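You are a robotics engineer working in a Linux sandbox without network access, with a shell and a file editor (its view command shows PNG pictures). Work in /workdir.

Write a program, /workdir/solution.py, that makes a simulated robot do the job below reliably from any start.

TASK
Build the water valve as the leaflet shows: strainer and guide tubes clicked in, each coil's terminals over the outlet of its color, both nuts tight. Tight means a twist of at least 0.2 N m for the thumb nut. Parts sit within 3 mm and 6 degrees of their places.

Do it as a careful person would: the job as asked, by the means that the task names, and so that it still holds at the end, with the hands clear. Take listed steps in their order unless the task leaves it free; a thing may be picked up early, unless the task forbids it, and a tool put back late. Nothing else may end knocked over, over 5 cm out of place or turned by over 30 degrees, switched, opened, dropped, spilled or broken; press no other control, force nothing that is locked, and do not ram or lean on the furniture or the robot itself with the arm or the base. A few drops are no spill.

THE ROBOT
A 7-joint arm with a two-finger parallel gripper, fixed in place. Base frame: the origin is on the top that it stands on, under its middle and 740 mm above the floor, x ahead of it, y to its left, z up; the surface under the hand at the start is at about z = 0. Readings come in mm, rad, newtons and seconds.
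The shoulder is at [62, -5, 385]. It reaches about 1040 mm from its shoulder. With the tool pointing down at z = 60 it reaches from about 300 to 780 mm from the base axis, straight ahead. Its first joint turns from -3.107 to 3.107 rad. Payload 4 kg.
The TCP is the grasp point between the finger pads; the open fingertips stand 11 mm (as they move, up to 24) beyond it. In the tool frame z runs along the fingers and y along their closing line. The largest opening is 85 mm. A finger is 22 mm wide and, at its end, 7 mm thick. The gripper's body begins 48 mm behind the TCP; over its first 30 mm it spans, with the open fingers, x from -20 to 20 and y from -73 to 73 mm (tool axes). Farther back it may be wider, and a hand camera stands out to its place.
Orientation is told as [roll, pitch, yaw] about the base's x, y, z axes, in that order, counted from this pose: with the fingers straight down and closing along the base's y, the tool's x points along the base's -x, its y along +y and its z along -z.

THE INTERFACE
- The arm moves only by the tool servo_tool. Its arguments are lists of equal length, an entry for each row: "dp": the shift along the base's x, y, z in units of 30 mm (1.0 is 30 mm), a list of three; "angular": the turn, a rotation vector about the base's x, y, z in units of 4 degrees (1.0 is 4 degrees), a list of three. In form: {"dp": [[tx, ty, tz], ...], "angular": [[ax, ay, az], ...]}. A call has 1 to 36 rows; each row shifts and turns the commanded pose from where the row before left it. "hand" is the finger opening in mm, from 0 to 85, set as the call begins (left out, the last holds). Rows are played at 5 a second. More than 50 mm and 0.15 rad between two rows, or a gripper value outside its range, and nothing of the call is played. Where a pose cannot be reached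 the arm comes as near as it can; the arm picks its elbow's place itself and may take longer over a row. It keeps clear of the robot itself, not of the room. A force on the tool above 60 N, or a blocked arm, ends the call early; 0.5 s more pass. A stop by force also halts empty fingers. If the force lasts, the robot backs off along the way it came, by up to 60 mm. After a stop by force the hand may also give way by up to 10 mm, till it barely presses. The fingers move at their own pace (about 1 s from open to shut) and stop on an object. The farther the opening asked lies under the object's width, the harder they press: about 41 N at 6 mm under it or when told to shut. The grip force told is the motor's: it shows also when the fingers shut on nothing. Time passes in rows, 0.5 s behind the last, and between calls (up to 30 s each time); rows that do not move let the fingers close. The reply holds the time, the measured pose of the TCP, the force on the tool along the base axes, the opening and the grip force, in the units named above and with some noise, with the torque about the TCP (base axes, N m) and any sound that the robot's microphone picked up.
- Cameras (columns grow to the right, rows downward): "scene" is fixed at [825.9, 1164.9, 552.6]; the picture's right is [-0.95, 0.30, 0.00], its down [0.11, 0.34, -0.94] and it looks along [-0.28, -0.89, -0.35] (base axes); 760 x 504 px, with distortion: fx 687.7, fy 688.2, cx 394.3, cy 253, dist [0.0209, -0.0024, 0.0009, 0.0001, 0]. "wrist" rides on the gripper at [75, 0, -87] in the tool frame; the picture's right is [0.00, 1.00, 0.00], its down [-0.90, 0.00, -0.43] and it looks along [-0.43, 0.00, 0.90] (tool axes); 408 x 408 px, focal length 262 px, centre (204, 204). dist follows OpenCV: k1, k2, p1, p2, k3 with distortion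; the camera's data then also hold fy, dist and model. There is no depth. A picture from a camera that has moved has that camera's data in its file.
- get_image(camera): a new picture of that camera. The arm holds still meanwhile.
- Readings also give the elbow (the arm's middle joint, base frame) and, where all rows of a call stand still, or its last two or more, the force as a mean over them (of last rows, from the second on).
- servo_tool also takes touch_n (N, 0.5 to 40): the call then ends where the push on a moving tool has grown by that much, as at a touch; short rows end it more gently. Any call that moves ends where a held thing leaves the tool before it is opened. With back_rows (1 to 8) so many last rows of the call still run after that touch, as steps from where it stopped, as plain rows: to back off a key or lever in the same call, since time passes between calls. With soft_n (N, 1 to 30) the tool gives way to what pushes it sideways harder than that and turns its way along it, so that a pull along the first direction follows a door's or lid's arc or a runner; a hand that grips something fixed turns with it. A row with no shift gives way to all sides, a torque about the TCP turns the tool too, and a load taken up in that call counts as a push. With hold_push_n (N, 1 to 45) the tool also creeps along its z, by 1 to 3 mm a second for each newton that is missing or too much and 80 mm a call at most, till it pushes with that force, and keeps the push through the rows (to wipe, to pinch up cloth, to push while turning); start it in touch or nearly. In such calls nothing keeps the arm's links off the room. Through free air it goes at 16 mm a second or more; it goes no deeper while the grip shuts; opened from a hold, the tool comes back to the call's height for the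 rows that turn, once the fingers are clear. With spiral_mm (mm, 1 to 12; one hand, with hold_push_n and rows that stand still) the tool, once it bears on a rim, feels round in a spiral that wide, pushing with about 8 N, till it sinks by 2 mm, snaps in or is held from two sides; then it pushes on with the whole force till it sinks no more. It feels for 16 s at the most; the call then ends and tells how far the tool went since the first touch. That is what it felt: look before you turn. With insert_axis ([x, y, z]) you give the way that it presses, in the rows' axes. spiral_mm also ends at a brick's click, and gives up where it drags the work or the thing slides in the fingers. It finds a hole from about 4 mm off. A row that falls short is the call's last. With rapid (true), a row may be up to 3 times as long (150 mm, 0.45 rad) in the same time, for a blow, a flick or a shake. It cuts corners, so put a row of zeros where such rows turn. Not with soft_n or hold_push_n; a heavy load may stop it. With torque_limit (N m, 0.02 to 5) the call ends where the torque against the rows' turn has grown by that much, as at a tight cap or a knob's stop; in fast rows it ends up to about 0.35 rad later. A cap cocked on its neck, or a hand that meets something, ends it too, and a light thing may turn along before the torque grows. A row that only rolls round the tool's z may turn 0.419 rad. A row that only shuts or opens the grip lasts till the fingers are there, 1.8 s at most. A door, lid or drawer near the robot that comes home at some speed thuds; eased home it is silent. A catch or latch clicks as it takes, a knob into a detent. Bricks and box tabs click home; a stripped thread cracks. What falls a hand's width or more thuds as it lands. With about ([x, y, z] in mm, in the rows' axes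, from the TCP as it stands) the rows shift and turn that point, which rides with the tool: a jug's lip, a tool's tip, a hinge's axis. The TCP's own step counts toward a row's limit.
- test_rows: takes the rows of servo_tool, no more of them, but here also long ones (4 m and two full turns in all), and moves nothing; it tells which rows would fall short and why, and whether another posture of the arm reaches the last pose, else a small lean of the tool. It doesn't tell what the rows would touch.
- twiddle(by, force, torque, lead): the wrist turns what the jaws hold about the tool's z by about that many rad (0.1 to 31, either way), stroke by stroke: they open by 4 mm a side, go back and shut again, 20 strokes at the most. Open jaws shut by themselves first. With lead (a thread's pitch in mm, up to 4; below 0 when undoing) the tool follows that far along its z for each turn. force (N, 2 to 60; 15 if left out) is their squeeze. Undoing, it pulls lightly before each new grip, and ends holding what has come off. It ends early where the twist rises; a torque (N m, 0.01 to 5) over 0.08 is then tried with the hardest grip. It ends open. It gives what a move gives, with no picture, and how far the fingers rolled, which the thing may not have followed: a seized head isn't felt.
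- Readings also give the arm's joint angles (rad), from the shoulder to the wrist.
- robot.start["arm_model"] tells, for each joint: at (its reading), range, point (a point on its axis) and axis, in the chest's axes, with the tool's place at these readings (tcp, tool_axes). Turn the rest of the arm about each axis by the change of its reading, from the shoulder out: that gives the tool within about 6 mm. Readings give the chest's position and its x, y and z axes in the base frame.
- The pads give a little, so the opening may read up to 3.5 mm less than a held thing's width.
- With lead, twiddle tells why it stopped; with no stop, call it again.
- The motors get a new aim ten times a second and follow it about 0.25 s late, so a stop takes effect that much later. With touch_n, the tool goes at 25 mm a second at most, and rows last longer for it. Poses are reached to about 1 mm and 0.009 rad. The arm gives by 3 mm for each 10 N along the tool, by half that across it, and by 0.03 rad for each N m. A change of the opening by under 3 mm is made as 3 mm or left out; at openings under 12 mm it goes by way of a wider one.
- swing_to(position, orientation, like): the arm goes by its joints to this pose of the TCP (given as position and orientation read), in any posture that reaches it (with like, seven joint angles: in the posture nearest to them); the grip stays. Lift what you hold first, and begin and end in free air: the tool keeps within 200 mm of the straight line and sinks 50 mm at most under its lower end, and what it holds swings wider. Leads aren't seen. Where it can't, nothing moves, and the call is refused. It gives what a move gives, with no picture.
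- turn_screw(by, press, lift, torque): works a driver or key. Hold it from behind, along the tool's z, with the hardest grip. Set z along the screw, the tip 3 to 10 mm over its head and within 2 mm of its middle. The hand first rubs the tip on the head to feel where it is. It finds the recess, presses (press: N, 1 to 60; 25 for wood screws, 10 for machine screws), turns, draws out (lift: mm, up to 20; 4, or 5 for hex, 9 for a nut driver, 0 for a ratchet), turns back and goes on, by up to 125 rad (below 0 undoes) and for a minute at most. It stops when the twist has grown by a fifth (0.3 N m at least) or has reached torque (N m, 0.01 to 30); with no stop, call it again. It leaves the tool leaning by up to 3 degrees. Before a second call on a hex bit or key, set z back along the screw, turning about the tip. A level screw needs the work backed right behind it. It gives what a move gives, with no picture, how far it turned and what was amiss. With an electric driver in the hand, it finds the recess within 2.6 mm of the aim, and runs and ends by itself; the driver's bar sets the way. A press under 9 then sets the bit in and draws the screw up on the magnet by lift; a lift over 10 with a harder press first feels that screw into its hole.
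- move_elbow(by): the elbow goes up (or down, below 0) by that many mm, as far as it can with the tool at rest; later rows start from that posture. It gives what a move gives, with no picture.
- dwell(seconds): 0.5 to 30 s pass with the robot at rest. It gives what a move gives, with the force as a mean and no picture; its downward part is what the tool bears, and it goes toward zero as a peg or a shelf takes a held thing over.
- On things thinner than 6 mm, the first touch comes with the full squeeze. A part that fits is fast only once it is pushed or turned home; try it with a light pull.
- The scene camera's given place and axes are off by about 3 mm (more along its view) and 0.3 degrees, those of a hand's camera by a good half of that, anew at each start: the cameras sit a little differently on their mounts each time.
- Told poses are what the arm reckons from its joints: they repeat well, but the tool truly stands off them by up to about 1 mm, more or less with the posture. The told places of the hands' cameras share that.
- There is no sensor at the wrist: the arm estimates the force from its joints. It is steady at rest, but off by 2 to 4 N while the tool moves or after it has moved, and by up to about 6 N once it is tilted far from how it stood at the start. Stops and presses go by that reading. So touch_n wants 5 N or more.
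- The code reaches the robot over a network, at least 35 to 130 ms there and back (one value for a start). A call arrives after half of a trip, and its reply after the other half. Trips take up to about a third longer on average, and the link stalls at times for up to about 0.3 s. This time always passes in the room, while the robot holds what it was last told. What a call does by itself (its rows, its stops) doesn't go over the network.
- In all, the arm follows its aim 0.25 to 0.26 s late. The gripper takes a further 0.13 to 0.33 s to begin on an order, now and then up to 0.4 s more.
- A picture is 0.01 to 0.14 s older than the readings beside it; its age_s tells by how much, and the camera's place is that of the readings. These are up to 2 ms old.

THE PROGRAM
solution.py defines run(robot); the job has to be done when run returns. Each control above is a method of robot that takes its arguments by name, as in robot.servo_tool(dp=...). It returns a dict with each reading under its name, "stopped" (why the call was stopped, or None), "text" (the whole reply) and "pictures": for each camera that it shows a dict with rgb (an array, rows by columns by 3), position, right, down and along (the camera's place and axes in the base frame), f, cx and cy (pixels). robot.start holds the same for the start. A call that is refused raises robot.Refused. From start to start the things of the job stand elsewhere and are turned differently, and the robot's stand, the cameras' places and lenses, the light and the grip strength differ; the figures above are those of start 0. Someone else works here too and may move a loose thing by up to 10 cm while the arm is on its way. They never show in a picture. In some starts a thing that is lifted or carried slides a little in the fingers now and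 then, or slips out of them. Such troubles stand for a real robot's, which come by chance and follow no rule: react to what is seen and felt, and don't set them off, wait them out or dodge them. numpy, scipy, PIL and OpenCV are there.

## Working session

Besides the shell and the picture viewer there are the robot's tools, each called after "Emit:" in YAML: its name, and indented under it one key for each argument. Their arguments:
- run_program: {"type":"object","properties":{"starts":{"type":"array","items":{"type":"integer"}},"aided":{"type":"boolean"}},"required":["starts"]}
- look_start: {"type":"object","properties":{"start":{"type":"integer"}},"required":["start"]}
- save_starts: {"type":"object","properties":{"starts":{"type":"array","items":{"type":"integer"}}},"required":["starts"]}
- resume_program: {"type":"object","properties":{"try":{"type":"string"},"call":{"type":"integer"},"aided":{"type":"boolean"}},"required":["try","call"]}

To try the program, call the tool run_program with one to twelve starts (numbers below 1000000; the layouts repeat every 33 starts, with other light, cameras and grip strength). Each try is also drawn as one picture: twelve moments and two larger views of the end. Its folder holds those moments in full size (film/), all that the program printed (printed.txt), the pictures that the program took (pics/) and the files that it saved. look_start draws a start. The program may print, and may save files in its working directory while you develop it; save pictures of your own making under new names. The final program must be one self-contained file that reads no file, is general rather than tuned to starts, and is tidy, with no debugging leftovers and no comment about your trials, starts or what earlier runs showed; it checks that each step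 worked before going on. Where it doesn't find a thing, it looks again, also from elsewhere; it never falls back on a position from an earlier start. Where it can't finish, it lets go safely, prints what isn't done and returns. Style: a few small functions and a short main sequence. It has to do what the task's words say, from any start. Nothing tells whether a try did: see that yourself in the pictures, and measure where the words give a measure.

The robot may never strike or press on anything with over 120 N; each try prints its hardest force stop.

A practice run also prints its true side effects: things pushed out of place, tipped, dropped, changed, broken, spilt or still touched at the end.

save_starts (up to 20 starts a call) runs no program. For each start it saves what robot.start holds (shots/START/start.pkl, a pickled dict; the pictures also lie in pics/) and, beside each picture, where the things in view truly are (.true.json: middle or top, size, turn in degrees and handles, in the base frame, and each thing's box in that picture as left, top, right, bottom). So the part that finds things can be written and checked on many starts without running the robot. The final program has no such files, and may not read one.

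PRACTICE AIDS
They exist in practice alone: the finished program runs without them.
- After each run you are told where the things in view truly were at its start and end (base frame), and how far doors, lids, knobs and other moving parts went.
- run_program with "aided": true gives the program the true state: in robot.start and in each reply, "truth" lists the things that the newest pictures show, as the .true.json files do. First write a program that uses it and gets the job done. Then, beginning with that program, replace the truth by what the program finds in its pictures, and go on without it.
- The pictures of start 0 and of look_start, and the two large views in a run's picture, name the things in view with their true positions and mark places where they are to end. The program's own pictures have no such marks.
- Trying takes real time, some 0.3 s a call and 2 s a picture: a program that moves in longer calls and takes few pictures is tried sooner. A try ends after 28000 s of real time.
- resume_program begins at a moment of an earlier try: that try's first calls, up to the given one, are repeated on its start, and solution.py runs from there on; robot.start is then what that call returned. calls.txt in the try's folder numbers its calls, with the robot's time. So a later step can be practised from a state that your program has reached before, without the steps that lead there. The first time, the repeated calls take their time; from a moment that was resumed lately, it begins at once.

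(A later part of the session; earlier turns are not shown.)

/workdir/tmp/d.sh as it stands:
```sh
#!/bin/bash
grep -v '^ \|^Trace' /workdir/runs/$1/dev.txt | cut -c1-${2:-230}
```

```bash
cd /workdir; tmp/d.sh 017_start24 140 | sed -n '/STEP plunger/,/STEP tube/p' | grep -v 'valve \[\|stopped in row\|relocate.*score 0.[5-9]' | head -44; tmp/d.sh 017_start5 210 | grep 'twiddle {' | cut -c 15-
```

```text
[100 185s] === STEP plunger (-46.0, 0, 37)
[100 185s] plan plunger[ 364. -104.   17.] t0 fit 0s lean 0/0 w10/28 tcp[ 0.  0. 44.]
[103 188s] relocate plunger[ 364. -104.   17.] t0 -> [0.6 0.7 0. ] [0. 0. 0.] score 0.37
[106 193s] took plunger w 10.1 f 24.5 off [-0.4 -0.1  0.1]
[110 197s] sight plunger moved(tool axes) [ 7.9  0.1 -0. ] [-0.1  0.1 -0. ] w 10.1 score 0.34
[110 197s] PRINT the plunger has slid too far in the fingers
[113 200s] sight plunger moved(tool axes) [-8.2 -0.1 -0.1] [-0.  -0.1 -0. ] w 10.1 score 0.48
[116 204s] plan plunger[ 393. -187.   17.] t0 fit 0s lean 0/0 w10/28 tcp[ 0.  0. 44.]
[119 206s] relocate plunger[ 393. -187.   17.] t0 -> [-0.1  0.1 -0. ] [0. 0. 0.] score 0.38
[122 215s] took plunger w 10.1 f 21.9 off [-0.6 -0.6  0.4]
[124 218s]     swing_to {} -> stopped: the held thing left the tool
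[124 218s] PRINT the plunger slipped out of the fingers
[125 218s] plan plunger[435. -94.   5.] t90 tilt0 1s None
[125 218s] plan plunger[435. -94.   5.] t90 tilt90 3s lean 20/20 w10/28 tcp[ 0. 23.  2.]
[131 234s] took plunger w 9.7 f 23.7 off [ 0.4 -0.3  0.5]
[133 238s]     swing_to {} -> stopped: the held thing left the tool
[133 238s] PRINT the plunger slipped out of the fingers
[134 238s] plan plunger[ 431. -155.    5.] t90 tilt0 1s lean 20/70 w10/28 tcp[ 0. 23. 29.]
[140 254s] took plunger w 10.1 f 25.3 off [-0.3 -0.5  0.2]
[144 266s] PRINT the plunger slipped out of the fingers
[176 319s] plan plunger[397. 198.  17.] t0 fit 1s lean 0/0 w10/28 tcp[ 0.  0. 44.]
[179 325s] relocate plunger[397. 198.  17.] t0 -> [-0.7  0.   0. ] [0. 0. 0.] score 0.48
[182 330s] took plunger w 9.7 f 26.4 off [-0.3 -0.1 -0.1]
[186 335s] sight plunger moved(tool axes) [1.2 0.1 0.1] [-0.  -0.3  0. ] w 9.7 score 0.32
[188 338s] lowered [ 0.8 -0.1  0.1] [ 0.1 -0.  -0.3] F [0.1, -0.8, 9.3] w 9.7 42.0
[191 340s] relocate plunger[424.  -6.  54.] t0 -> [-0.2 -0.8 -0. ] [0. 0. 0.] score 0.41
[192 341s] === STEP plunger (0.0, 0, 37)
[192 341s] plan plunger[167. -64.  17.] t0 fit 1s lean 25/25 w10/28 tcp[ 7. -2. 47.]
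[196 345s] relocate plunger[167. -64.  17.] t0 -> [-0.7  0.  -0. ] [0. 0. 0.] score 0.43
[199 350s] took plunger w 10.1 f 23.0 off [ 0.6  0.  -0. ]
[203 356s] sight plunger moved(tool axes) [-0.3  0.4  0.1] [-0.  -0.4 -0. ] w 10.1 score 0.44
[205 358s] lowered [-0.4  0.3 -0.8] [-0.2 -0.1  0. ] F [-0.5, -0.6, 2.4] w 10.1 23.6
[208 360s] relocate plunger[456. -39.  54.] t0 -> [-2.9  0.9  0. ] [0. 0. 0.] score 0.48
[209 362s] === STEP plunger (46.0, 0, 37)
[209 362s] plan plunger[ 508. -251.    5.] t90 tilt0 1s lean 20/70 w10/28 tcp[ 0. 23. 29.]
[216 376s] took plunger w 9.7 f 21.8 off [0.3 0.3 0.6]
[221 390s] sight plunger moved(tool axes) [-0.4  0.1 -0.1] [ 0.  -0.5 -0. ] w 9.7 score 0.57
[224 393s] plan plunger[ 499. -251.   17.] t0 fit 1s lean 0/0 w10/28 tcp[ 0.  0. 44.]
[229 404s] relocate plunger[ 499. -251.   17.] t0 -> [-0.1 -0.5 -0. ] [0. 0. 0.] score 0.40
[232 413s] took plunger w 9.7 f 20.9 off [ 0.4  0.2 -0.1]
[236 418s] sight plunger moved(tool axes) [ 8.2 -0.2  0. ] [ 0.1 -0.2 -0. ] w 9.7 score 0.26
[238 420s] lowered [ 0.6 -0.6  0.5] [-0.2 -0.  -0. ] F [0.8, 0.9, 3.2] w 9.7 22.0
[241 423s] relocate plunger[489. -72.  54.] t0 -> [ 9.4  1.  -0. ] [0. 0. 0.] score 0.33
[242 424s] === STEP tube (-46.0, 0, 32.4)
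twiddle {'by': 31, 'force': 20, 'torque': 0.35, 'lead': 1} -> fingers rolled: 16.057 / strokes: 6
twiddle {'by': 31, 'force': 20, 'torque': 0.35, 'lead': 1} -> fingers rolled: 12.566 / strokes: 5
twiddle {'by': 31, 'force': 20, 'torque': 0.35, 'lead': 1} -> fingers rolled: 8.762 / strokes: 5 / stopped: the twist at the wrist rose to the torque asked for
twiddle {'by': 3, 'force': 20, 'torque': 0.35, 'lead': 1} -> fingers rolled: 0.367 / strokes: 2 / stopped: the twist at the wrist rose to the torque asked for
twiddle {'by': 3, 'force': 20, 'torque': 0.5, 'lead': 1} -> fingers rolled: 3.002 / strokes: 4
twiddle {'by': 3, 'force': 20, 'torque': 0.7, 'lead': 1} -> fingers rolled: 3.002 / strokes: 3
twiddle {'by': 3, 'force': 20, 'torque': 1, 'lead': 1} -> fingers rolled: 3.002 / strokes: 3
twiddle {'by': 3, 'force': 20, 'torque': 1.5, 'lead': 1} -> fingers rolled: 3.002 / strokes: 5
```

```bash
cd /workdir; ls; wc -l src/*; cat solution.py
```

```text
__pycache__
build.sh
dev.py
devhooks.py
devlib.py
devlog.py
meas.py
off.py
offv.py
old
pics
replay.py
runs
shots
solution.py
src
start0
sub.py
tmp
tools_montage.py
valve.py
  225 src/10_geometry.py
  108 src/15_models.py
  183 src/20_vision.py
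  220 src/30_arm.py
  199 src/40_find.py
  182 src/50_grips.py
  101 src/60_survey.py
  238 src/70_work.py
 1456 total
import sys; sys.path.insert(0,'/workdir')
import dev as D, valve as M, traceback, json, pickle
from valve import *
def mode(robot):
    for k,m in json.load(open('/workdir/tmp/modes.json')).items():
        p=pickle.load(open(f'/workdir/shots/{k}/start.pkl','rb'))['pictures']['scene']['position']
        if 'scene' in robot.start['pictures'] and norm(np.array(p)-robot.start['pictures']['scene']['position'])<1: return m
def run(robot):
    m=mode(robot); S=D.resumed(robot); robot=D.begin(robot,1500)
    if S: robot.start=D.with_model(robot.start,S)
    arm=Arm(robot)
    try:
        if S: bench=D.restore(S,arm)
        else:
            bench=M.set_up(arm); D.say('offset',arm.offset[:3,3],np.degrees(rotation_between(np.eye(4),arm.offset)).round(2))
            M.survey(arm,bench,lambda gain:all_found(bench,gain))
            D.say('found',[D.T(t)+' e%.2f'%t.evidence for t in bench.loose])
        for step in STEPS[len(bench.built):] if not m else STEPS[-3:]:
            arm.call('dwell',seconds=.5); D.checkpoint(arm,bench); D.say('=== STEP',step.kind,step.place)
            M.do_step(arm,bench,step)
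            if m=='torque' and step.kind=='nut':
                arm.move(arm.pose@shift(z=BACK))
                for t in (.35,.5,.7,1,1.5): arm.call('twiddle',by=3,force=20,torque=t,lead=1)
                arm.move(arm.pose@shift(z=-BACK)); break
        D.say('DONE'); arm.play(arm.joints.column(arm.pose,260))
    except Exception as e:
        print(repr(e)); traceback.print_exc(file=D.F)
```

```bash
cd /workdir; cat src/00* src/10* src/15*
```

```text
"""Builds the three-way water valve of the leaflet.

Every thing is described by a few rings and boxes. The same shapes are matched to the edges and colours in the
pictures to find the things, and are used to keep the hand clear of them. Lengths are in mm, angles in rad,
and a pose is a 4 x 4 matrix.
"""
import collections
import copy
import functools
import heapq
import itertools

import cv2
import numpy as np
from scipy.spatial.transform import Rotation

# ---------------------------------------------------------------- poses

X, Y, Z = np.eye(3)
inv, norm, rad = np.linalg.inv, np.linalg.norm, np.radians


def unit(v):
    return v / np.maximum(norm(v, axis=-1, keepdims=True), 1e-9)


def wrap(angle):
    return (angle + np.pi) % (2 * np.pi) - np.pi


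def shift(x=0.0, y=0.0, z=0.0):
    pose = np.eye(4)
    pose[:3, 3] = x, y, z
    return pose


def turn(rotation_vector):
    pose = np.eye(4)
    pose[:3, :3] = cv2.Rodrigues(np.asarray(rotation_vector, float))[0]
    return pose


def apply(pose, points):
    return np.asarray(points, float) @ pose[:3, :3].T + pose[:3, 3]


def rotation_between(start, end):
    return Rotation.from_matrix(end[:3, :3] @ start[:3, :3].T).as_rotvec()


def ramp(value, zero, one):
    return np.clip((value - zero) / (one - zero), 0, 1)


def heading(vector):
    return np.arctan2(vector[1], vector[0])


def spread(low, high, step):
    """The middles of equal pieces of an interval, each about `step` long."""
    count = max(1, round((high - low) / step))
    return low + (np.arange(count) + 0.5) * (high - low) / count


# ---------------------------------------------------------------- shapes

class Ring:
    """A tube about the z axis of `pose`; with no bore it is a cylinder."""

    def __init__(self, radius, low, high, paint=None, bore=0.0, pose=np.eye(4), rims="TBt"):
        self.radius, self.low, self.high, self.paint, self.bore = radius, low, high, paint, bore
        self.pose, self.back, self.rims = pose, inv(pose), rims
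        self.hull = np.vstack([self.circle(radius, z, max(3, radius / 4))[0] for z in (low, high)])

    def circle(self, radius, z, step):
        angle = spread(0, 2 * np.pi, min(step / radius, 0.8))
        out = np.stack([np.cos(angle), np.sin(angle), 0 * angle], 1)
        return out * radius + Z * z, np.cross(Z, out)

    def edges(self, eye, step):
        """Points and directions on the rims (T, B: top and bottom; t, b: those of the bore) and the outline."""
        rims = {"T": (self.radius, self.high), "B": (self.radius, self.low),
                "t": (self.bore, self.high), "b": (self.bore, self.low)}
        found = [self.circle(*rims[key], step) for key in self.rims if rims[key][0]]
        away = norm(eye[:2])
        if away > self.radius and self.high - self.low > 3:
            z = spread(self.low, self.high, step)[:, None]
            for angle in heading(eye) + np.arccos(self.radius / away) * np.array([-1, 1]):
                found.append((self.radius * np.array([np.cos(angle), np.sin(angle), 0]) + Z * z, Z + 0 * z))
        return found

    def surface(self, step):
        faces = [(r, z) for r in spread(self.bore, self.radius, step) for z in (self.low, self.high)]
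        side = [(self.radius, z) for z in spread(self.low, self.high, step)]
        return np.vstack([self.circle(r, z, step)[0] for r, z in faces + side])

    def distance(self, p):
        gap = np.stack([norm(p[..., :2], axis=-1) - self.radius, np.maximum(self.low - p[..., 2], p[..., 2] - self.high)])
        return norm(np.maximum(gap, 0), axis=0) + np.minimum(gap.max(0), 0)

    def hides(self, eye, p, skin=0.2):
        ray = eye - p + 1e-9
        ends = (np.array([[self.low + skin], [self.high - skin]]) - p[:, 2]) / ray[:, 2]
        square, middle = (ray[:, :2] ** 2).sum(1), (p[:, :2] * ray[:, :2]).sum(1)
        half = np.sqrt(np.maximum(middle ** 2 - square * ((p[:, :2] ** 2).sum(1) - (self.radius - skin) ** 2), 0))
        enter = np.maximum(np.maximum(ends.min(0), (-middle - half) / square), 0)
        leave = np.minimum(np.minimum(ends.max(0), (-middle + half) / square), 1)
        widest = np.maximum(*(norm(p[:, :2] + ray[:, :2] * t[:, None], axis=1) for t in (enter, leave)))
        return (enter < leave) & (widest > self.bore + skin if self.bore else True)


class Box:
    """A box along the axes of `pose`, with round holes (x, y, radius) in its top."""

    def __init__(self, xs, ys, zs, paint=None, pose=np.eye(4), holes=()):
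        self.ends = np.array([xs, ys, zs], float).T
        self.paint, self.pose, self.back, self.holes = paint, pose, inv(pose), holes
        steps = np.array([step for step in itertools.product(np.linspace(0, 1, 7), repeat=3)
                          if np.isin(step, (0, 1)).sum() >= 2])
        self.hull = self.ends[0] + steps * (self.ends[1] - self.ends[0])

    def edges(self, eye, step):
        found = []
        for axis in range(3):
            run = spread(*self.ends[:, axis], step)
            sides = [[run] if i == axis else self.ends[:, i] for i in range(3)]
            thin = self.ends[1, 2] - self.ends[0, 2] <= 3
            if thin and axis == 2:
                continue
            if thin:
                sides[2] = sides[2][1:]
            for corner in itertools.product(*sides):
                found.append((np.stack(np.broadcast_arrays(*corner), 1), np.tile(np.eye(3)[axis], (len(run), 1))))
        for x, y, radius in self.holes:
            points, directions = Ring(radius, 0, 0).circle(radius, self.ends[1, 2], step)
            found.append((points + (x, y, 0), directions))
        return found

    def surface(self, step):
        runs = [spread(*self.ends[:, i], step) for i in range(3)]
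        faces = [np.meshgrid(*[self.ends[:, i] if i == axis else runs[i] for i in range(3)]) for axis in range(3)]
        return np.vstack([np.stack(face, -1).reshape(-1, 3) for face in faces])

    def distance(self, p):
        gap = np.maximum(self.ends[0] - p, p - self.ends[1])
        return norm(np.maximum(gap, 0), axis=-1) + np.minimum(gap.max(-1), 0)

    def hides(self, eye, p, skin=0.2):
        ends = (self.ends[:, None] + np.array([skin, -skin])[:, None, None] - p) / (eye - p + 1e-9)
        return np.maximum(ends.min(0).max(1), 0) < np.minimum(ends.max(0).min(1), 1)


class Shape:
    """A rigid body of rings and boxes. Its methods work in its own frame."""

    def __init__(self, *pieces, grain=3.0):
        self.pieces = pieces
        self.skin = np.vstack([apply(piece.pose, np.vstack([piece.surface(grain), piece.hull])) for piece in pieces])
        low, high = self.skin.min(0) - 1, self.skin.max(0) + 1
        self.bounds, self.middle = Box(*zip(low, high)), Z * (low + high) / 2
        self.size = norm(self.skin - self.middle, axis=1).max()
        painted = [(piece.paint, apply(piece.pose, piece.surface(grain * 0.6))) for piece in pieces if piece.paint]
        self.paints = [(paint, points[::len(points) // 200 + 1]) for paint, points in painted]

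    def gap(self, points):
        """How far the nearest of the points lies outside."""
        rough = self.bounds.distance(points)
        if rough.min() > 30:
            return rough.min()
        return min(piece.distance(apply(piece.back, points[rough <= 30])).min() for piece in self.pieces)

    def hides(self, eye, points):
        hidden = self.bounds.hides(eye, points)
        if hidden.any():
            both = np.vstack([eye, points[hidden]])
            local = [apply(piece.back, both) for piece in self.pieces]
            hidden[hidden] = np.any([piece.hides(p[0], p[1:]) for piece, p in zip(self.pieces, local)], axis=0)
        return hidden

    def outline(self, eye, step):
        """Points and directions of the edges that the eye sees."""
        found = [(apply(piece.pose, points), directions @ piece.pose[:3, :3].T)
                 for piece in self.pieces for points, directions in piece.edges(apply(piece.back, eye), step)]
        points, directions = (np.vstack(column) for column in zip(*found))
        seen = ~self.hides(eye, points)
        return points[seen], directions[seen]


class Thing:
    """A shape at a pose in the base frame."""

    def __init__(self, kind, pose):
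        self.kind, self.shape, self.pose = kind, SHAPES[kind], pose
        self.evidence = 0.0

    @property
    def middle(self):
        return apply(self.pose, self.shape.middle)

    @property
    def skin(self):
        return apply(self.pose, self.shape.skin)

    @property
    def tilt(self):
        return np.arccos(np.clip(self.pose[2, 2], -1, 1))

    def moved(self, offset, rotation=0 * Z):
        """The thing shifted, and turned about its middle."""
        return Thing(self.kind, shift(*self.middle + offset) @ turn(rotation) @ shift(*-self.middle) @ self.pose)

    def hides(self, eye, points):
        back = inv(self.pose)
        return self.shape.hides(apply(back, eye), apply(back, points))


def clearance(points, things, enough=30.0, table=False):
    """How far the points keep from the things, and if asked from the table, up to `enough`."""
    least = min(enough, points[:, 2].min() + 4) if table else enough
    for thing in things:
        offsets = points - thing.middle
        near = np.einsum("ij,ij->i", offsets, offsets) < (thing.shape.size + enough) ** 2
        if near.any():
            least = min(least, thing.shape.gap(apply(inv(thing.pose), points[near])))
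    return least


# ---------------------------------------------------------------- the things

# The valve's frame lies on the table under the middle seat: x runs along the seats, y towards the inlet.
SEATS = {"blue": -46.0, "green": 0.0, "brown": 46.0}
STUDS = (-84.0, 84.0)
INLET = (0.0, 52.0)


def valve_shape():
    pieces = [Box((-99.5, 99.5), (-49.5, 69.5), (0, 3)), Box((-67.7, 67.7), (-19.7, 19.7), (3, 28)),
              Ring(14, 3, 34, "brass", 9.5, shift(*INLET), "Tt"),
              Ring(7.5, -40, -19, None, 0, shift(0, 0, 15) @ turn(X * rad(90)), "")]
    for colour, x in SEATS.items():
        outlet = shift(x, 0, 15) @ turn(X * rad(90))
        pieces += [Ring(17.6, 28, 35, None, 12.4, shift(x)), Ring(4.4, 28, 30, None, 0, shift(x), "T"),
                   Ring(7, 19, 35, None, 0, outlet, ""), Ring(8.1, 35, 41, colour, 0, outlet)]
    for x in STUDS:
        pieces += [Ring(5.5, 3, 76, None, 0, shift(x), "T"), Ring(2.9, 76, 96, None, 0, shift(x), ""),
                   Box(sorted(np.sign(x) * np.array([99.5, 122])), (-11.7, 11.7), (0, 3))]
    return Shape(*pieces)


def coil_shape(colour):
    """The terminals point along -y."""
    return Shape(Ring(14.6, 0, 14.7, colour, 7.7, rims="Bb"), Ring(15, 14.7, 23.3, None, 7.7, rims="B"),
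                 Ring(14.9, 23.3, 27.5, colour, 7.7), Box((-9, 9), (-22.2, -11), (1.5, 11.7), colour),
                 Box((-7.8, -1.2), (-30.3, -22.2), (6, 7)), Box((1.2, 7.8), (-30.3, -22.2), (6, 7)))


# A part's frame lies under its axis, with z up as it sits in the valve.
SHAPES = {
    "strainer": Shape(Ring(8.5, 0, 14, None, rims="B"), Ring(12.8, 14, 17, "red"), Ring(8.2, 17, 28, "red", 4.7)),
    "diaphragm": Shape(Ring(12, 0, 2, "black"), Ring(7.8, 2, 15, "white", 5.5)),
    "plunger": Shape(Ring(4.75, 0, 2.3, "black", rims="B"), Ring(4.75, 2.3, 32), Ring(3.3, 32, 34, "white", rims="T")),
    "tube": Shape(Ring(11.7, 0, 3.8, "white", 8.5, rims="Bb"), Ring(17, 3.8, 7.5, "white", 8.5, rims="TB"),
                  Ring(11.5, 7.5, 16, "white", rims="T"), Ring(7.2, 16, 49.5)),
    **{colour + " coil": coil_shape(colour) for colour in SEATS},
    "yoke": Shape(Box((-98, 98), (-14.7, 14.7), (0, 2.5), "white",
                      holes=[(x, 0, 8.4) for x in SEATS.values()] + [(x, 0, 3.8) for x in STUDS]),
                  Box((-40, 40), (-14.7, -13), (2.5, 14)), Box((-40, 40), (13, 14.7), (2.5, 14))),
    "nut": Shape(Ring(6, 0, 6.2, "brass", 3.3, rims="Bb"), Ring(12.1, 6.2, 17.2, "brass", 3.3)),
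    "valve": valve_shape(),
    "holder": Shape(Box((-90, 90), (-22.5, 22.5), (0, 4.5), "white"), Ring(13, 4.5, 16, None, 9.5, shift(67.5)),
                    *[Ring(9, 4.5, 16, None, 5.5, shift(x)) for x in (-67.5, -22.5, 22.5)]),
    "leaflet": Shape(Box((-210, 210), (0, 300), (-3, 0), "white", turn(X * rad(62))), grain=20),
    "prop": Shape(Box((-205, 205), (30, 195), (0, 50)), Box((-205, 205), (75, 165), (50, 135)), grain=50),
    "wall": Shape(Box((-1500, 1500), (195, 700), (0, 1000)), grain=250),
    "stand": Shape(Box((-330, 118), (-140, 140), (0, 110)), grain=50),
    "mast": Shape(Ring(55, 100, 1500, pose=shift(-105, 130)), grain=100),
}

DOWN = np.diag([-1.0, 1, -1, 1])
HAND = Shape(Ring(39, -190, -97), Ring(50, -350, -190),
             Box((-58, -35), (-16, 16), (-118, -79)), Box((35, 78), (-48, 48), (-166, -134)),
             Box((60, 95), (-16, 16), (-119, -81)), Box((35, 60), (-6, 6), (-128, -104)), grain=12)


def fingertip(width):
    """How far beyond the TCP the fingers end at this opening."""
    return np.sqrt(57 ** 2 - (width / 2 - 6) ** 2) - 32.8


@functools.cache
def fingers(width):
    """The pads, the links behind them and the palm, in the tool's frame."""
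    tip, pad = fingertip(width), width / 2
    spans = [(11, pad, pad + 6.5, tip - 37.5, tip), (11, pad + 6.5, pad + 14, tip - 40, tip - 6),
             (14, pad + 1, pad + 19, tip - 58, tip - 35), (14, pad + 1, pad + 33, tip - 62, tip - 43),
             (20, pad * 0.6, pad + 16, tip - 75, tip - 53), (14, 30, 62 + pad / 4, -96, tip - 60)]
    return Shape(*[Box((-x, x), sorted((side * inner, side * outer)), (back, front))
                   for x, inner, outer, back, front in spans for side in (-1, 1)],
                 Box((-20, 20), (-42, 42), (-100, -47)), grain=6)


def hand_skin(width):
    return np.vstack([fingers(round(width)).skin, HAND.skin])


Part = collections.namedtuple("Part", "count paint tilts least")
PARTS = {**{colour + " coil": Part(1, colour, (0,), 0.36) for colour in SEATS},
         "strainer": Part(1, "red", (0, 110), 0.36), "nut": Part(2, "brass", (0,), 0.36),
         "tube": Part(3, "white", (0, 103), 0.33), "yoke": Part(1, "white", (0,), 0.45),
         "holder": Part(1, "white", (0,), 0.45), "diaphragm": Part(3, "white", (0,), 0.5),
         "plunger": Part(3, None, (0, 90), 0.38)}

# Where the pads may take a part: its width there, the stretch of its axis that is so wide, and the height that the
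# pads must stay above. A part goes into the valve by its first hold.
Hold = collections.namedtuple("Hold", "width low high above")
HOLDS = {**{colour + " coil": [Hold(30, 0, 27.5, 15)] for colour in SEATS},
         "strainer": [Hold(16.4, 17, 28, 18.5), Hold(25.6, 14, 17, -99)],
         "diaphragm": [Hold(15.6, 2, 15, 8), Hold(15.6, 2, 15, 3.5)],
         "plunger": [Hold(9.5, 0, 32, 20), Hold(9.5, 0, 32, 26.5), Hold(9.5, 0, 32, -99)],
         "tube": [Hold(14.4, 16, 49.5, 18), Hold(34, 3.8, 7.5, -99)],
         "yoke": [Hold(29.4, 0, 14, 3)], "nut": [Hold(24.2, 6.2, 17.2, 4)]}

# The leaflet's steps: each part, its place in the valve's frame, and how far above that it is still clear.
Step = collections.namedtuple("Step", "kind place entry")
STEPS = [Step("strainer", (*INLET, 20.5), 13.5), *[Step("diaphragm", (x, 0, 30.3), 4.7) for x in SEATS.values()],
         *[Step("plunger", (x, 0, 37), 8.5) for x in SEATS.values()],
         *[Step("tube", (x, 0, 32.4), 39) for x in SEATS.values()],
         *[Step(colour + " coil", (x, 0, 48.3), 34) for colour, x in SEATS.items()],
         Step("yoke", (0, 0, 77), 19), *[Step("nut", (x, 0, 79.5), 16.5) for x in STUDS]]

# A light push leaves these parts so far above their places; they are then pressed or screwed home.
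PROUD = {"strainer": 5, "tube": 3, "nut": 6}
TIGHT = 0.35  # N mcat: 'src/00*': No such file or directory
```

```bash
cd /workdir; cat src/20* src/30*
```

```text
# ---------------------------------------------------------------- pictures

class Camera:
    """A pinhole camera; `free` is 1 where the hand is not in the way."""

    def __init__(self, picture):
        self.focal = np.array([picture["f"], picture.get("fy", picture["f"])])
        self.centre = np.array([picture["cx"], picture["cy"]]) - 0.5
        axes = np.array([picture[name] for name in ("right", "down", "along")]).T
        self.pose = shift(*picture["position"]) @ turn(Rotation.from_matrix(axes).as_rotvec())
        self.free = np.ones(picture["rgb"].shape[:2], np.float32)

    @property
    def eye(self):
        return self.pose[:3, 3]

    def at(self, pose):
        moved = copy.copy(self)
        moved.pose = pose
        return moved

    def project(self, points):
        local = (points - self.eye) @ self.pose[:3, :3]
        return local[..., :2] / np.maximum(local[..., 2:], 1) * self.focal + self.centre

    def ground(self, pixels, z):
        """Where the rays through these pixels meet the height z."""
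        flat = (np.asarray(pixels, float) - self.centre) / self.focal
        rays = np.concatenate([flat, np.ones_like(flat[..., :1])], -1) @ self.pose[:3, :3].T
        return self.eye + rays * (z - self.eye[2]) / np.minimum(rays[..., 2:], -1e-3)

    def pixel_size(self, point):
        return norm(point - self.eye, axis=-1) / self.focal[0]

    def cover(self, image, pieces, pose, border=2):
        """Blanks what these pieces of a shape cover in the image."""
        for piece in pieces:
            corners = apply(pose @ piece.pose, piece.hull)
            corners = corners[(corners - self.eye) @ self.pose[:3, 2] > 15]
            if len(corners):
                hull = cv2.convexHull(self.project(corners).round().astype(np.int32))
                cv2.fillConvexPoly(image, hull, 0)
                cv2.polylines(image, [hull], True, 0, 2 * border)

    def sees(self, points, others=()):
        seen = sample(self.free, self.project(points)) > 0.9
        for other in others:
            if seen.any():
                seen[seen] = ~other.hides(self.eye, points[seen])
        return seen


class View(Camera):
    """A picture with its camera."""

    def __init__(self, picture):
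        super().__init__(picture)
        self.rgb = picture["rgb"].astype(np.float32)
        if "dist" in picture:
            lens = np.array([[self.focal[0], 0, self.centre[0]], [0, self.focal[1], self.centre[1]], [0, 0, 1]])
            self.rgb = cv2.undistort(self.rgb, lens, np.asarray(picture["dist"], float))
        self.smooth = cv2.GaussianBlur(self.rgb, (0, 0), 0.6)
        level = np.log(self.smooth + 8)
        self.chroma = level[..., ::2] - level[..., 1:2]
        self.fields, self.paints = {}, {}

    def tell_paints(self, wood):
        """How well each pixel's colour goes with each paint. `wood` is the table's chroma in this camera."""
        red, blue = (self.chroma - wood).transpose(2, 0, 1)
        warm = red + 0.48 * blue
        light = (self.smooth[..., 1] + 8) / (cv2.medianBlur(self.rgb[..., 1].astype(np.uint8), 51) + 8.0)
        paints = {"red": ramp(warm, 0.25, 0.45),
                  "brown": ramp(warm, 0.04, 0.12) * ramp(warm, 0.5, 0.38) * ramp(blue, -0.4, -0.25),
                  "green": ramp(warm, -0.08, -0.2) * ramp(red, -0.05, -0.15) * ramp(blue, 0.25, 0.15),
                  "blue": ramp(blue, 0.35, 0.45),
                  "brass": ramp(blue, -0.17, -0.32) * ramp(red, -0.22, -0.12) * ramp(warm, 0.15, 0.05),
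                  "white": ramp(blue, 0.05, 0.17) * ramp(blue, 0.48, 0.38) * ramp(abs(warm), 0.14, 0.07),
                  "black": ramp(light, 0.85, 0.55) * ramp(abs(warm), 0.2, 0.1)}
        self.paints = {name: paint.astype(np.float32) for name, paint in paints.items()}

    def edge_field(self, blur):
        """Each pixel's edge as the cosine and sine of twice its direction, near 0 where there is no sharp edge."""
        if not self.fields:
            dx, dy = (cv2.Scharr(np.log(self.smooth + 30), -1, *order, scale=1 / 32) for order in ((1, 0), (0, 1)))
            shading = sum((cv2.GaussianBlur(slope, (0, 0), 3.5) ** 2).sum(2) for slope in (dx, dy))
            xx, yy, xy = (dx * dx).sum(2), (dy * dy).sum(2), (dx * dy).sum(2)
            sharp = ramp(shading / (xx + yy + 1e-9), 0.7, 0.25) * self.free / (xx + yy + 0.035 ** 2)
            self.fields[0] = np.dstack([(yy - xx) * sharp, -2 * xy * sharp])
        if blur not in self.fields:
            self.fields[blur] = cv2.GaussianBlur(self.fields[0], (0, 0), blur)
        return self.fields[blur]


def sample(image, pixels):
    if not pixels.size:
        return np.zeros(pixels.shape[:-1] + image.shape[2:])
    grid = np.asarray(pixels, np.float32).reshape(-1, pixels.shape[-2], 2)
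    return cv2.remap(image, grid, None, cv2.INTER_LINEAR).reshape(pixels.shape[:-1] + image.shape[2:])


def blobs(mask, least=3):
    _, _, stats, centres = cv2.connectedComponentsWithStats(mask.astype(np.uint8))
    return centres[1:][stats[1:, cv2.CC_STAT_AREA] >= least]


def seen_edges(thing, view, others, spacing):
    """The thing's edge points (own frame) that nothing hides, their directions in the picture, and their share."""
    step = spacing * view.pixel_size(thing.middle)
    points, directions = thing.shape.outline(apply(inv(thing.pose), view.eye), step)
    placed = apply(thing.pose, points)
    along = view.project(apply(thing.pose, points + 0.01 * directions)) - view.project(placed)
    seen = view.sees(placed, others)
    return points[seen], unit(along[seen]), seen.mean()


def edge_scores(thing, view, others=(), shifts=np.zeros((1, 3)), blur=0, spacing=2.0):
    """How well the thing's edges lie on the picture's for each shift, and the share and the number of them seen."""
    points, along, share = seen_edges(thing, view, others, spacing)
    if len(points) < 6:
        return np.zeros(len(shifts)), 0.0, 0
    field = sample(view.edge_field(blur), view.project(apply(thing.pose, points) + shifts[:, None]))
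    doubled = np.stack([along[:, 0] ** 2 - along[:, 1] ** 2, 2 * along[:, 0] * along[:, 1]], 1)
    return field.reshape(len(shifts), -1) @ doubled.ravel() / len(points), share, len(points)


def square(reach, step):
    run = np.arange(-round(reach / step), round(reach / step) + 1) * step
    return np.array([(x, y, 0.0) for x in run for y in run])


def nearest_edges(view, pixels, across, reach):
    """How far across each point the clearest near edge lies in the picture, and how clear it is."""
    run = np.arange(-reach - 0.75, reach + 0.76, 0.25)
    line = pixels[:, None] + across[:, None] * run[:, None]
    beside = (across @ [[0, 1], [-1, 0]])[:, None]
    values = sum(sample(view.smooth, line + k * beside) for k in (-1, 0, 1)) / 3
    slope, run = norm(values[:, 4:] - values[:, :-4], axis=2), run[3:-3]
    before, here, after = slope[:, :-2], slope[:, 1:-1], slope[:, 2:]
    worth = ((here >= before) & (here > after)) * np.sqrt(here) * np.exp(-(run / reach) ** 2)
    best = np.arange(len(pixels)), worth.argmax(1)
    between = (before - after)[best] / np.minimum((before - 2 * here + after)[best], -1e-6) / 2
    strength = here[best] / (values.mean((1, 2)) + 30)
    return run[best[1]] + 0.25 * between, (worth[best] > 0) * strength ** 2 / (strength ** 2 + 0.08 ** 2)


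def slack(x=0.0, y=0.0, z=0.0, roll=0.0, pitch=0.0, yaw=0.0):
    """The ways in which a pose may be off, and by how much: one shift and turn to a row. Angles are in degrees."""
    rows = np.diag([x, y, z, rad(roll), rad(pitch), rad(yaw)])
    return rows[rows.any(1)]


def refine(thing, views, play, others=(), reaches=(3, 2, 1.5, 1.5), mount=slack(), spacing=2.0):
    """Moves a thing, within its `play`, till its edges lie on the pictures'.

    The camera may be off on its `mount`, too. Returns the thing and the camera's true pose in its told frame.
    """
    def moved(amounts):
        own, camera = amounts[:len(play)] @ play, amounts[len(play):] @ mount
        return thing.moved(own[:3], own[3:]), shift(*camera[:3]) @ turn(camera[3:])

    amounts = np.zeros(len(play) + len(mount))
    for reach in reaches:
        (now, offset), rows = moved(amounts), []
        nudged = [moved(amounts + step) for step in 0.01 * np.eye(len(amounts))]
        for view in views:
            camera = view.at(view.pose @ offset)
            points, along, _ = seen_edges(now, camera, others, spacing)
            if len(points) >= 6:
                across, pixels = along @ [[0, 1], [-1, 0]], camera.project(apply(now.pose, points))
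                slopes = [((view.at(view.pose @ nudge).project(apply(other.pose, points)) - pixels) * across).sum(1)
                          for other, nudge in nudged]
                rows.append(np.column_stack([*nearest_edges(view, pixels, across, reach), np.transpose(slopes) / 0.01]))
        if not rows:
            break
        table, step = np.vstack(rows), 0 * amounts
        gaps, clear, slopes = table[:, 0], table[:, 1], table[:, 2:]
        for _ in range(8):
            weighted = slopes.T * clear / (1 + ((gaps - slopes @ step) * 2.5 / reach) ** 2) ** 2
            step = np.linalg.solve(weighted @ slopes + np.eye(len(amounts)), weighted @ gaps - amounts)
        amounts += step
    return moved(amounts)


# ---------------------------------------------------------------- the arm

class Trouble(Exception):
    """A step that did not work."""


def line(start, goal, step=40.0):
    """Poses along a straight line, one row apart."""
    way, rotation = goal[:3, 3] - start[:3, 3], rotation_between(start, goal)
    count = int(max(norm(way) / step, norm(rotation) / 0.13)) + 1
    return [shift(*start[:3, 3] + way * t) @ turn(rotation * t) @ shift(*-start[:3, 3]) @ start
            for t in np.arange(1, count + 1) / count]


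def raised(pose, height):
    return shift(z=height) @ pose


def lean_of(tool):
    return np.arccos(np.clip(-tool[2, 2], -1, 1))


class Joints:
    """Foretells what the arm's joints do."""

    def __init__(self, start):
        model, chest = start["arm_model"], np.array(start["chest position"])
        self.points, self.axes = model["point"] + chest, unit(np.array(model["axis"]))
        self.zero, self.limits = np.array(model["at"]), np.array(model["range"])
        self.tool = shift(*model["tcp"] + chest) @ turn(Rotation.from_matrix(model["tool_axes"]).inv().as_rotvec())
        self.shoulder = np.append(self.points[0, :2], self.points[1, 2])
        self.wrist = apply(inv(self.tool), self.points[5])

    def forward(self, angles):
        """The tool's pose, and a point and the axis of each joint."""
        pose, points, axes = np.eye(4), [], []
        for point, axis, angle in zip(self.points, self.axes, angles - self.zero):
            points.append(pose[:3, :3] @ point + pose[:3, 3])
            axes.append(pose[:3, :3] @ axis)
            hinge = turn(axis * angle)
            hinge[:3, 3] = point - hinge[:3, :3] @ point
            pose = pose @ hinge
        return pose @ self.tool, np.array(points), np.array(axes)

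    def stretch(self, pose):
        return norm(apply(pose, self.wrist) - self.shoulder)

    def within_reach(self, pose):
        return 249 < self.stretch(pose) < 726

    def column(self, pose, height):
        """Poses one row apart from this one up to a height, drawn aside where the arm's reach calls for it."""
        poses = []
        for lift in np.linspace(0, height - pose[2, 3], int((height - pose[2, 3]) / 25) + 2)[1:]:
            x, y, z = apply(pose, self.wrist) + Z * lift - self.shoulder
            radius = np.sqrt(np.clip(x * x + y * y, 249 ** 2 - z * z, 726 ** 2 - z * z))
            poses.append(shift(*np.array([x, y]) * (radius / np.hypot(x, y) - 1), lift) @ pose)
        return poses

    def rough(self, pose):
        """A first guess of the joint angles for a pose."""
        bearing = heading(apply(pose, self.wrist) - self.shoulder)
        upright = turn(unit(np.cross(Z, pose[:3, 2])) * lean_of(pose)) @ pose
        return np.array([bearing, 0.7, 0, 1.7, 0, 0.7, wrap(heading(upright[:3, 0]) - bearing)])

    def correct(self, angles, goal, ease=np.ones(7), wish=np.zeros(7)):
        """A step of the joints toward the goal, as like `wish` as may be, and how far off the goal was."""
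        pose, points, axes = self.forward(angles)
        slopes = np.hstack([np.cross(axes, pose[:3, 3] - points) / 300, axes])
        error = np.append((goal[:3, 3] - pose[:3, 3]) / 300, rotation_between(pose, goal))
        eased = slopes * ease[:, None]
        return wish + eased @ np.linalg.solve(slopes.T @ eased + 1e-4 * np.eye(6), error - wish @ slopes), norm(error)

    def posture(self, goal):
        """Joint angles for a pose, with the elbow up and the forearm hardly twisted; None if there are none."""
        angles, twists = self.rough(goal), np.array([0, 0, 1, 0, 1, 0, 0])
        for _ in range(25):
            step, error = self.correct(angles, goal, 9 - 8 * twists, -0.4 * angles * twists)
            angles = wrap(angles + step / max(1, 2 * abs(step).max()))
            if abs(step).max() < 0.003:
                break
        return angles if error < 0.01 and self.allows(angles, 0.12) else None

    def allows(self, angles, margin=0.02):
        margins = np.where(np.arange(7) == 3, 0.005, margin)
        return ((angles > self.limits[:, 0] + margins) & (angles < self.limits[:, 1] - margins)).all()

    def follow(self, angles, path):
        """The angles after the tool has gone along the path; None if it can't."""
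        for goal in path if angles is not None else ():
            for _ in range(3):
                step, error = self.correct(angles, goal)
                angles = angles + step
            if error > 0.01 or not self.allows(angles):
                return None
        return angles

    def links_clear(self, angles, things):
        shoulder, elbow, wrist = self.forward(angles)[1][[1, 3, 5]]
        return clearance(np.vstack([np.linspace(shoulder, elbow, 12), np.linspace(elbow, wrist, 9)]), things, 70) > 65

    def swings(self, first, last, skin, things, room):
        """The postures at which to halt on the joints' straight way, so that no swing bulges; None if it isn't clear."""
        count = 12 * int(max(abs(last - first) / (0.7, 0.7, 0.7, 0.7, 1.5, 1, 3)) + 1)
        postures, places = np.linspace(first, last, count + 1), []
        for angles in postures:
            pose = self.forward(angles)[0]
            places.append(pose[:3, 3])
            if clearance(apply(pose, skin), things, table=True) < room or not self.links_clear(angles, things):
                return None
        for stride in (count, count // 2, count // 3, count // 4):
            legs = [np.array(places[start:start + stride + 1]) for start in range(0, count, stride)]
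            if all(norm(np.cross(leg - leg[0], unit(leg[-1] - leg[0])), axis=1).max() < 150
                   and leg[:, 2].min() > leg[[0, -1], 2].min() - 35 for leg in legs):
                return postures[stride::stride]
        return None

    def plan(self, start, angles, goal, skin, things):
        """A clear way for a hand with this skin: rows up, swings across, rows down, and the angles at its end."""
        for height in (0, 110, 150, 200, 260, 340):
            rise = self.column(start, height) if height > start[2, 3] else []
            over, *sink = *self.column(goal, max(height, goal[2, 3] + 10))[::-1], goal
            up = rise[-1] if rise else start
            room = min(clearance(apply(pose, skin), things, 26, table=True) for pose in (up, over)) - 2
            first, last = (self.follow(angles, rise), self.posture(over)) if room > 10 else (None, None)
            end = self.follow(last, sink)
            if (first is not None and end is not None and self.links_clear(end, things)
                    and all(clearance(apply(pose, skin), things) > 0 for pose in rise + sink)):
                halts = self.swings(first, last, skin, things, room)
                if halts is not None:
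                    return Way(rise, [(self.forward(halt)[0], halt) for halt in halts[:-1]] + [(over, last)], sink, end)
        return None


Way = collections.namedtuple("Way", "rise swings sink angles")


class Arm:
    """The robot with its latest readings."""

    def __init__(self, robot):
        self.robot, self.reading, self.joints = robot, robot.start, Joints(robot.start)
        self.eye = apply(inv(self.pose), robot.start["pictures"]["wrist"]["position"])
        self.offset, self.wood = np.eye(4), None
        self.heard, self.load = "", None

    @property
    def pose(self):
        rotation = Rotation.from_euler("xyz", self.reading["orientation"]).as_rotvec()
        return shift(*self.reading["position"]) @ turn(rotation) @ DOWN

    @property
    def width(self):
        return self.reading["width"]

    @property
    def angles(self):
        return np.array(self.reading["joint angles"])

    @property
    def holds(self):
        return self.reading["finger_force"] > 2

    def call(self, control, **arguments):
        try:
            self.reading = getattr(self.robot, control)(**arguments)
        except self.robot.Refused as refusal:
            raise Trouble(f"{control} was refused: {refusal}") from refusal
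        self.heard += self.reading["text"]
        if self.load and "left the tool" in self.reading["text"]:
            raise Trouble(f"the {self.load[0]} slipped out of the fingers")
        return self.reading["stopped"]

    def play(self, path, **options):
        """Moves through the poses, one to a row. Returns why it was stopped, or None."""
        steps = list(zip([self.pose] + path, path))
        return self.call("servo_tool", dp=[((b[:3, 3] - a[:3, 3]) / 30).tolist() for a, b in steps],
                         angular=[(rotation_between(a, b) / rad(4)).tolist() for a, b in steps], **options)

    def move(self, goal, **options):
        return self.play(line(self.pose, goal), **options)

    def set_fingers(self, width):
        self.move(self.pose, hand=float(width))

    def press(self, force, **options):
        """Pushes straight down with this force, and takes the push off again."""
        self.play([self.pose] * 6, hold_push_n=force, insert_axis=[0, 0, -1], **options)
        for _ in range(3):
            if self.reading["ft_force"][2] > 6:
                self.move(raised(self.pose, 0.25 * self.reading["ft_force"][2]))

    def expect(self, pose, stopped):
        if stopped or norm(self.pose[:3, 3] - pose[:3, 3]) > 6 or norm(rotation_between(self.pose, pose)) > 0.06:
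            raise Trouble(f"the hand did not get where it was sent ({stopped or 'it fell short'})")

    def plan(self, goal, skin, things):
        return self.joints.plan(self.pose, self.angles, goal, skin, things)

    def travel(self, way, **options):
        """Goes the planned way; the options are for its last rows."""
        if way is None:
            raise Trouble("there is no clear way for the hand")
        if way.rise:
            self.expect(way.rise[-1], self.play(way.rise))
        for pose, angles in way.swings:
            orientation = Rotation.from_matrix((pose @ DOWN)[:3, :3]).as_euler("xyz")
            self.expect(pose, self.call("swing_to", position=pose[:3, 3].tolist(), orientation=orientation.tolist(),
                                        like=angles.tolist()))
        self.expect(way.sink[-1], self.play(way.sink, **options))

    def view(self, picture=None):
        view = View(picture or self.robot.get_image(camera="wrist")["pictures"]["wrist"])
        view.pose = view.pose @ self.offset
        view.cover(view.free, fingers(round(self.width)).pieces, self.pose)
        if self.wood is not None:
            view.tell_paints(self.wood)
        return view
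```

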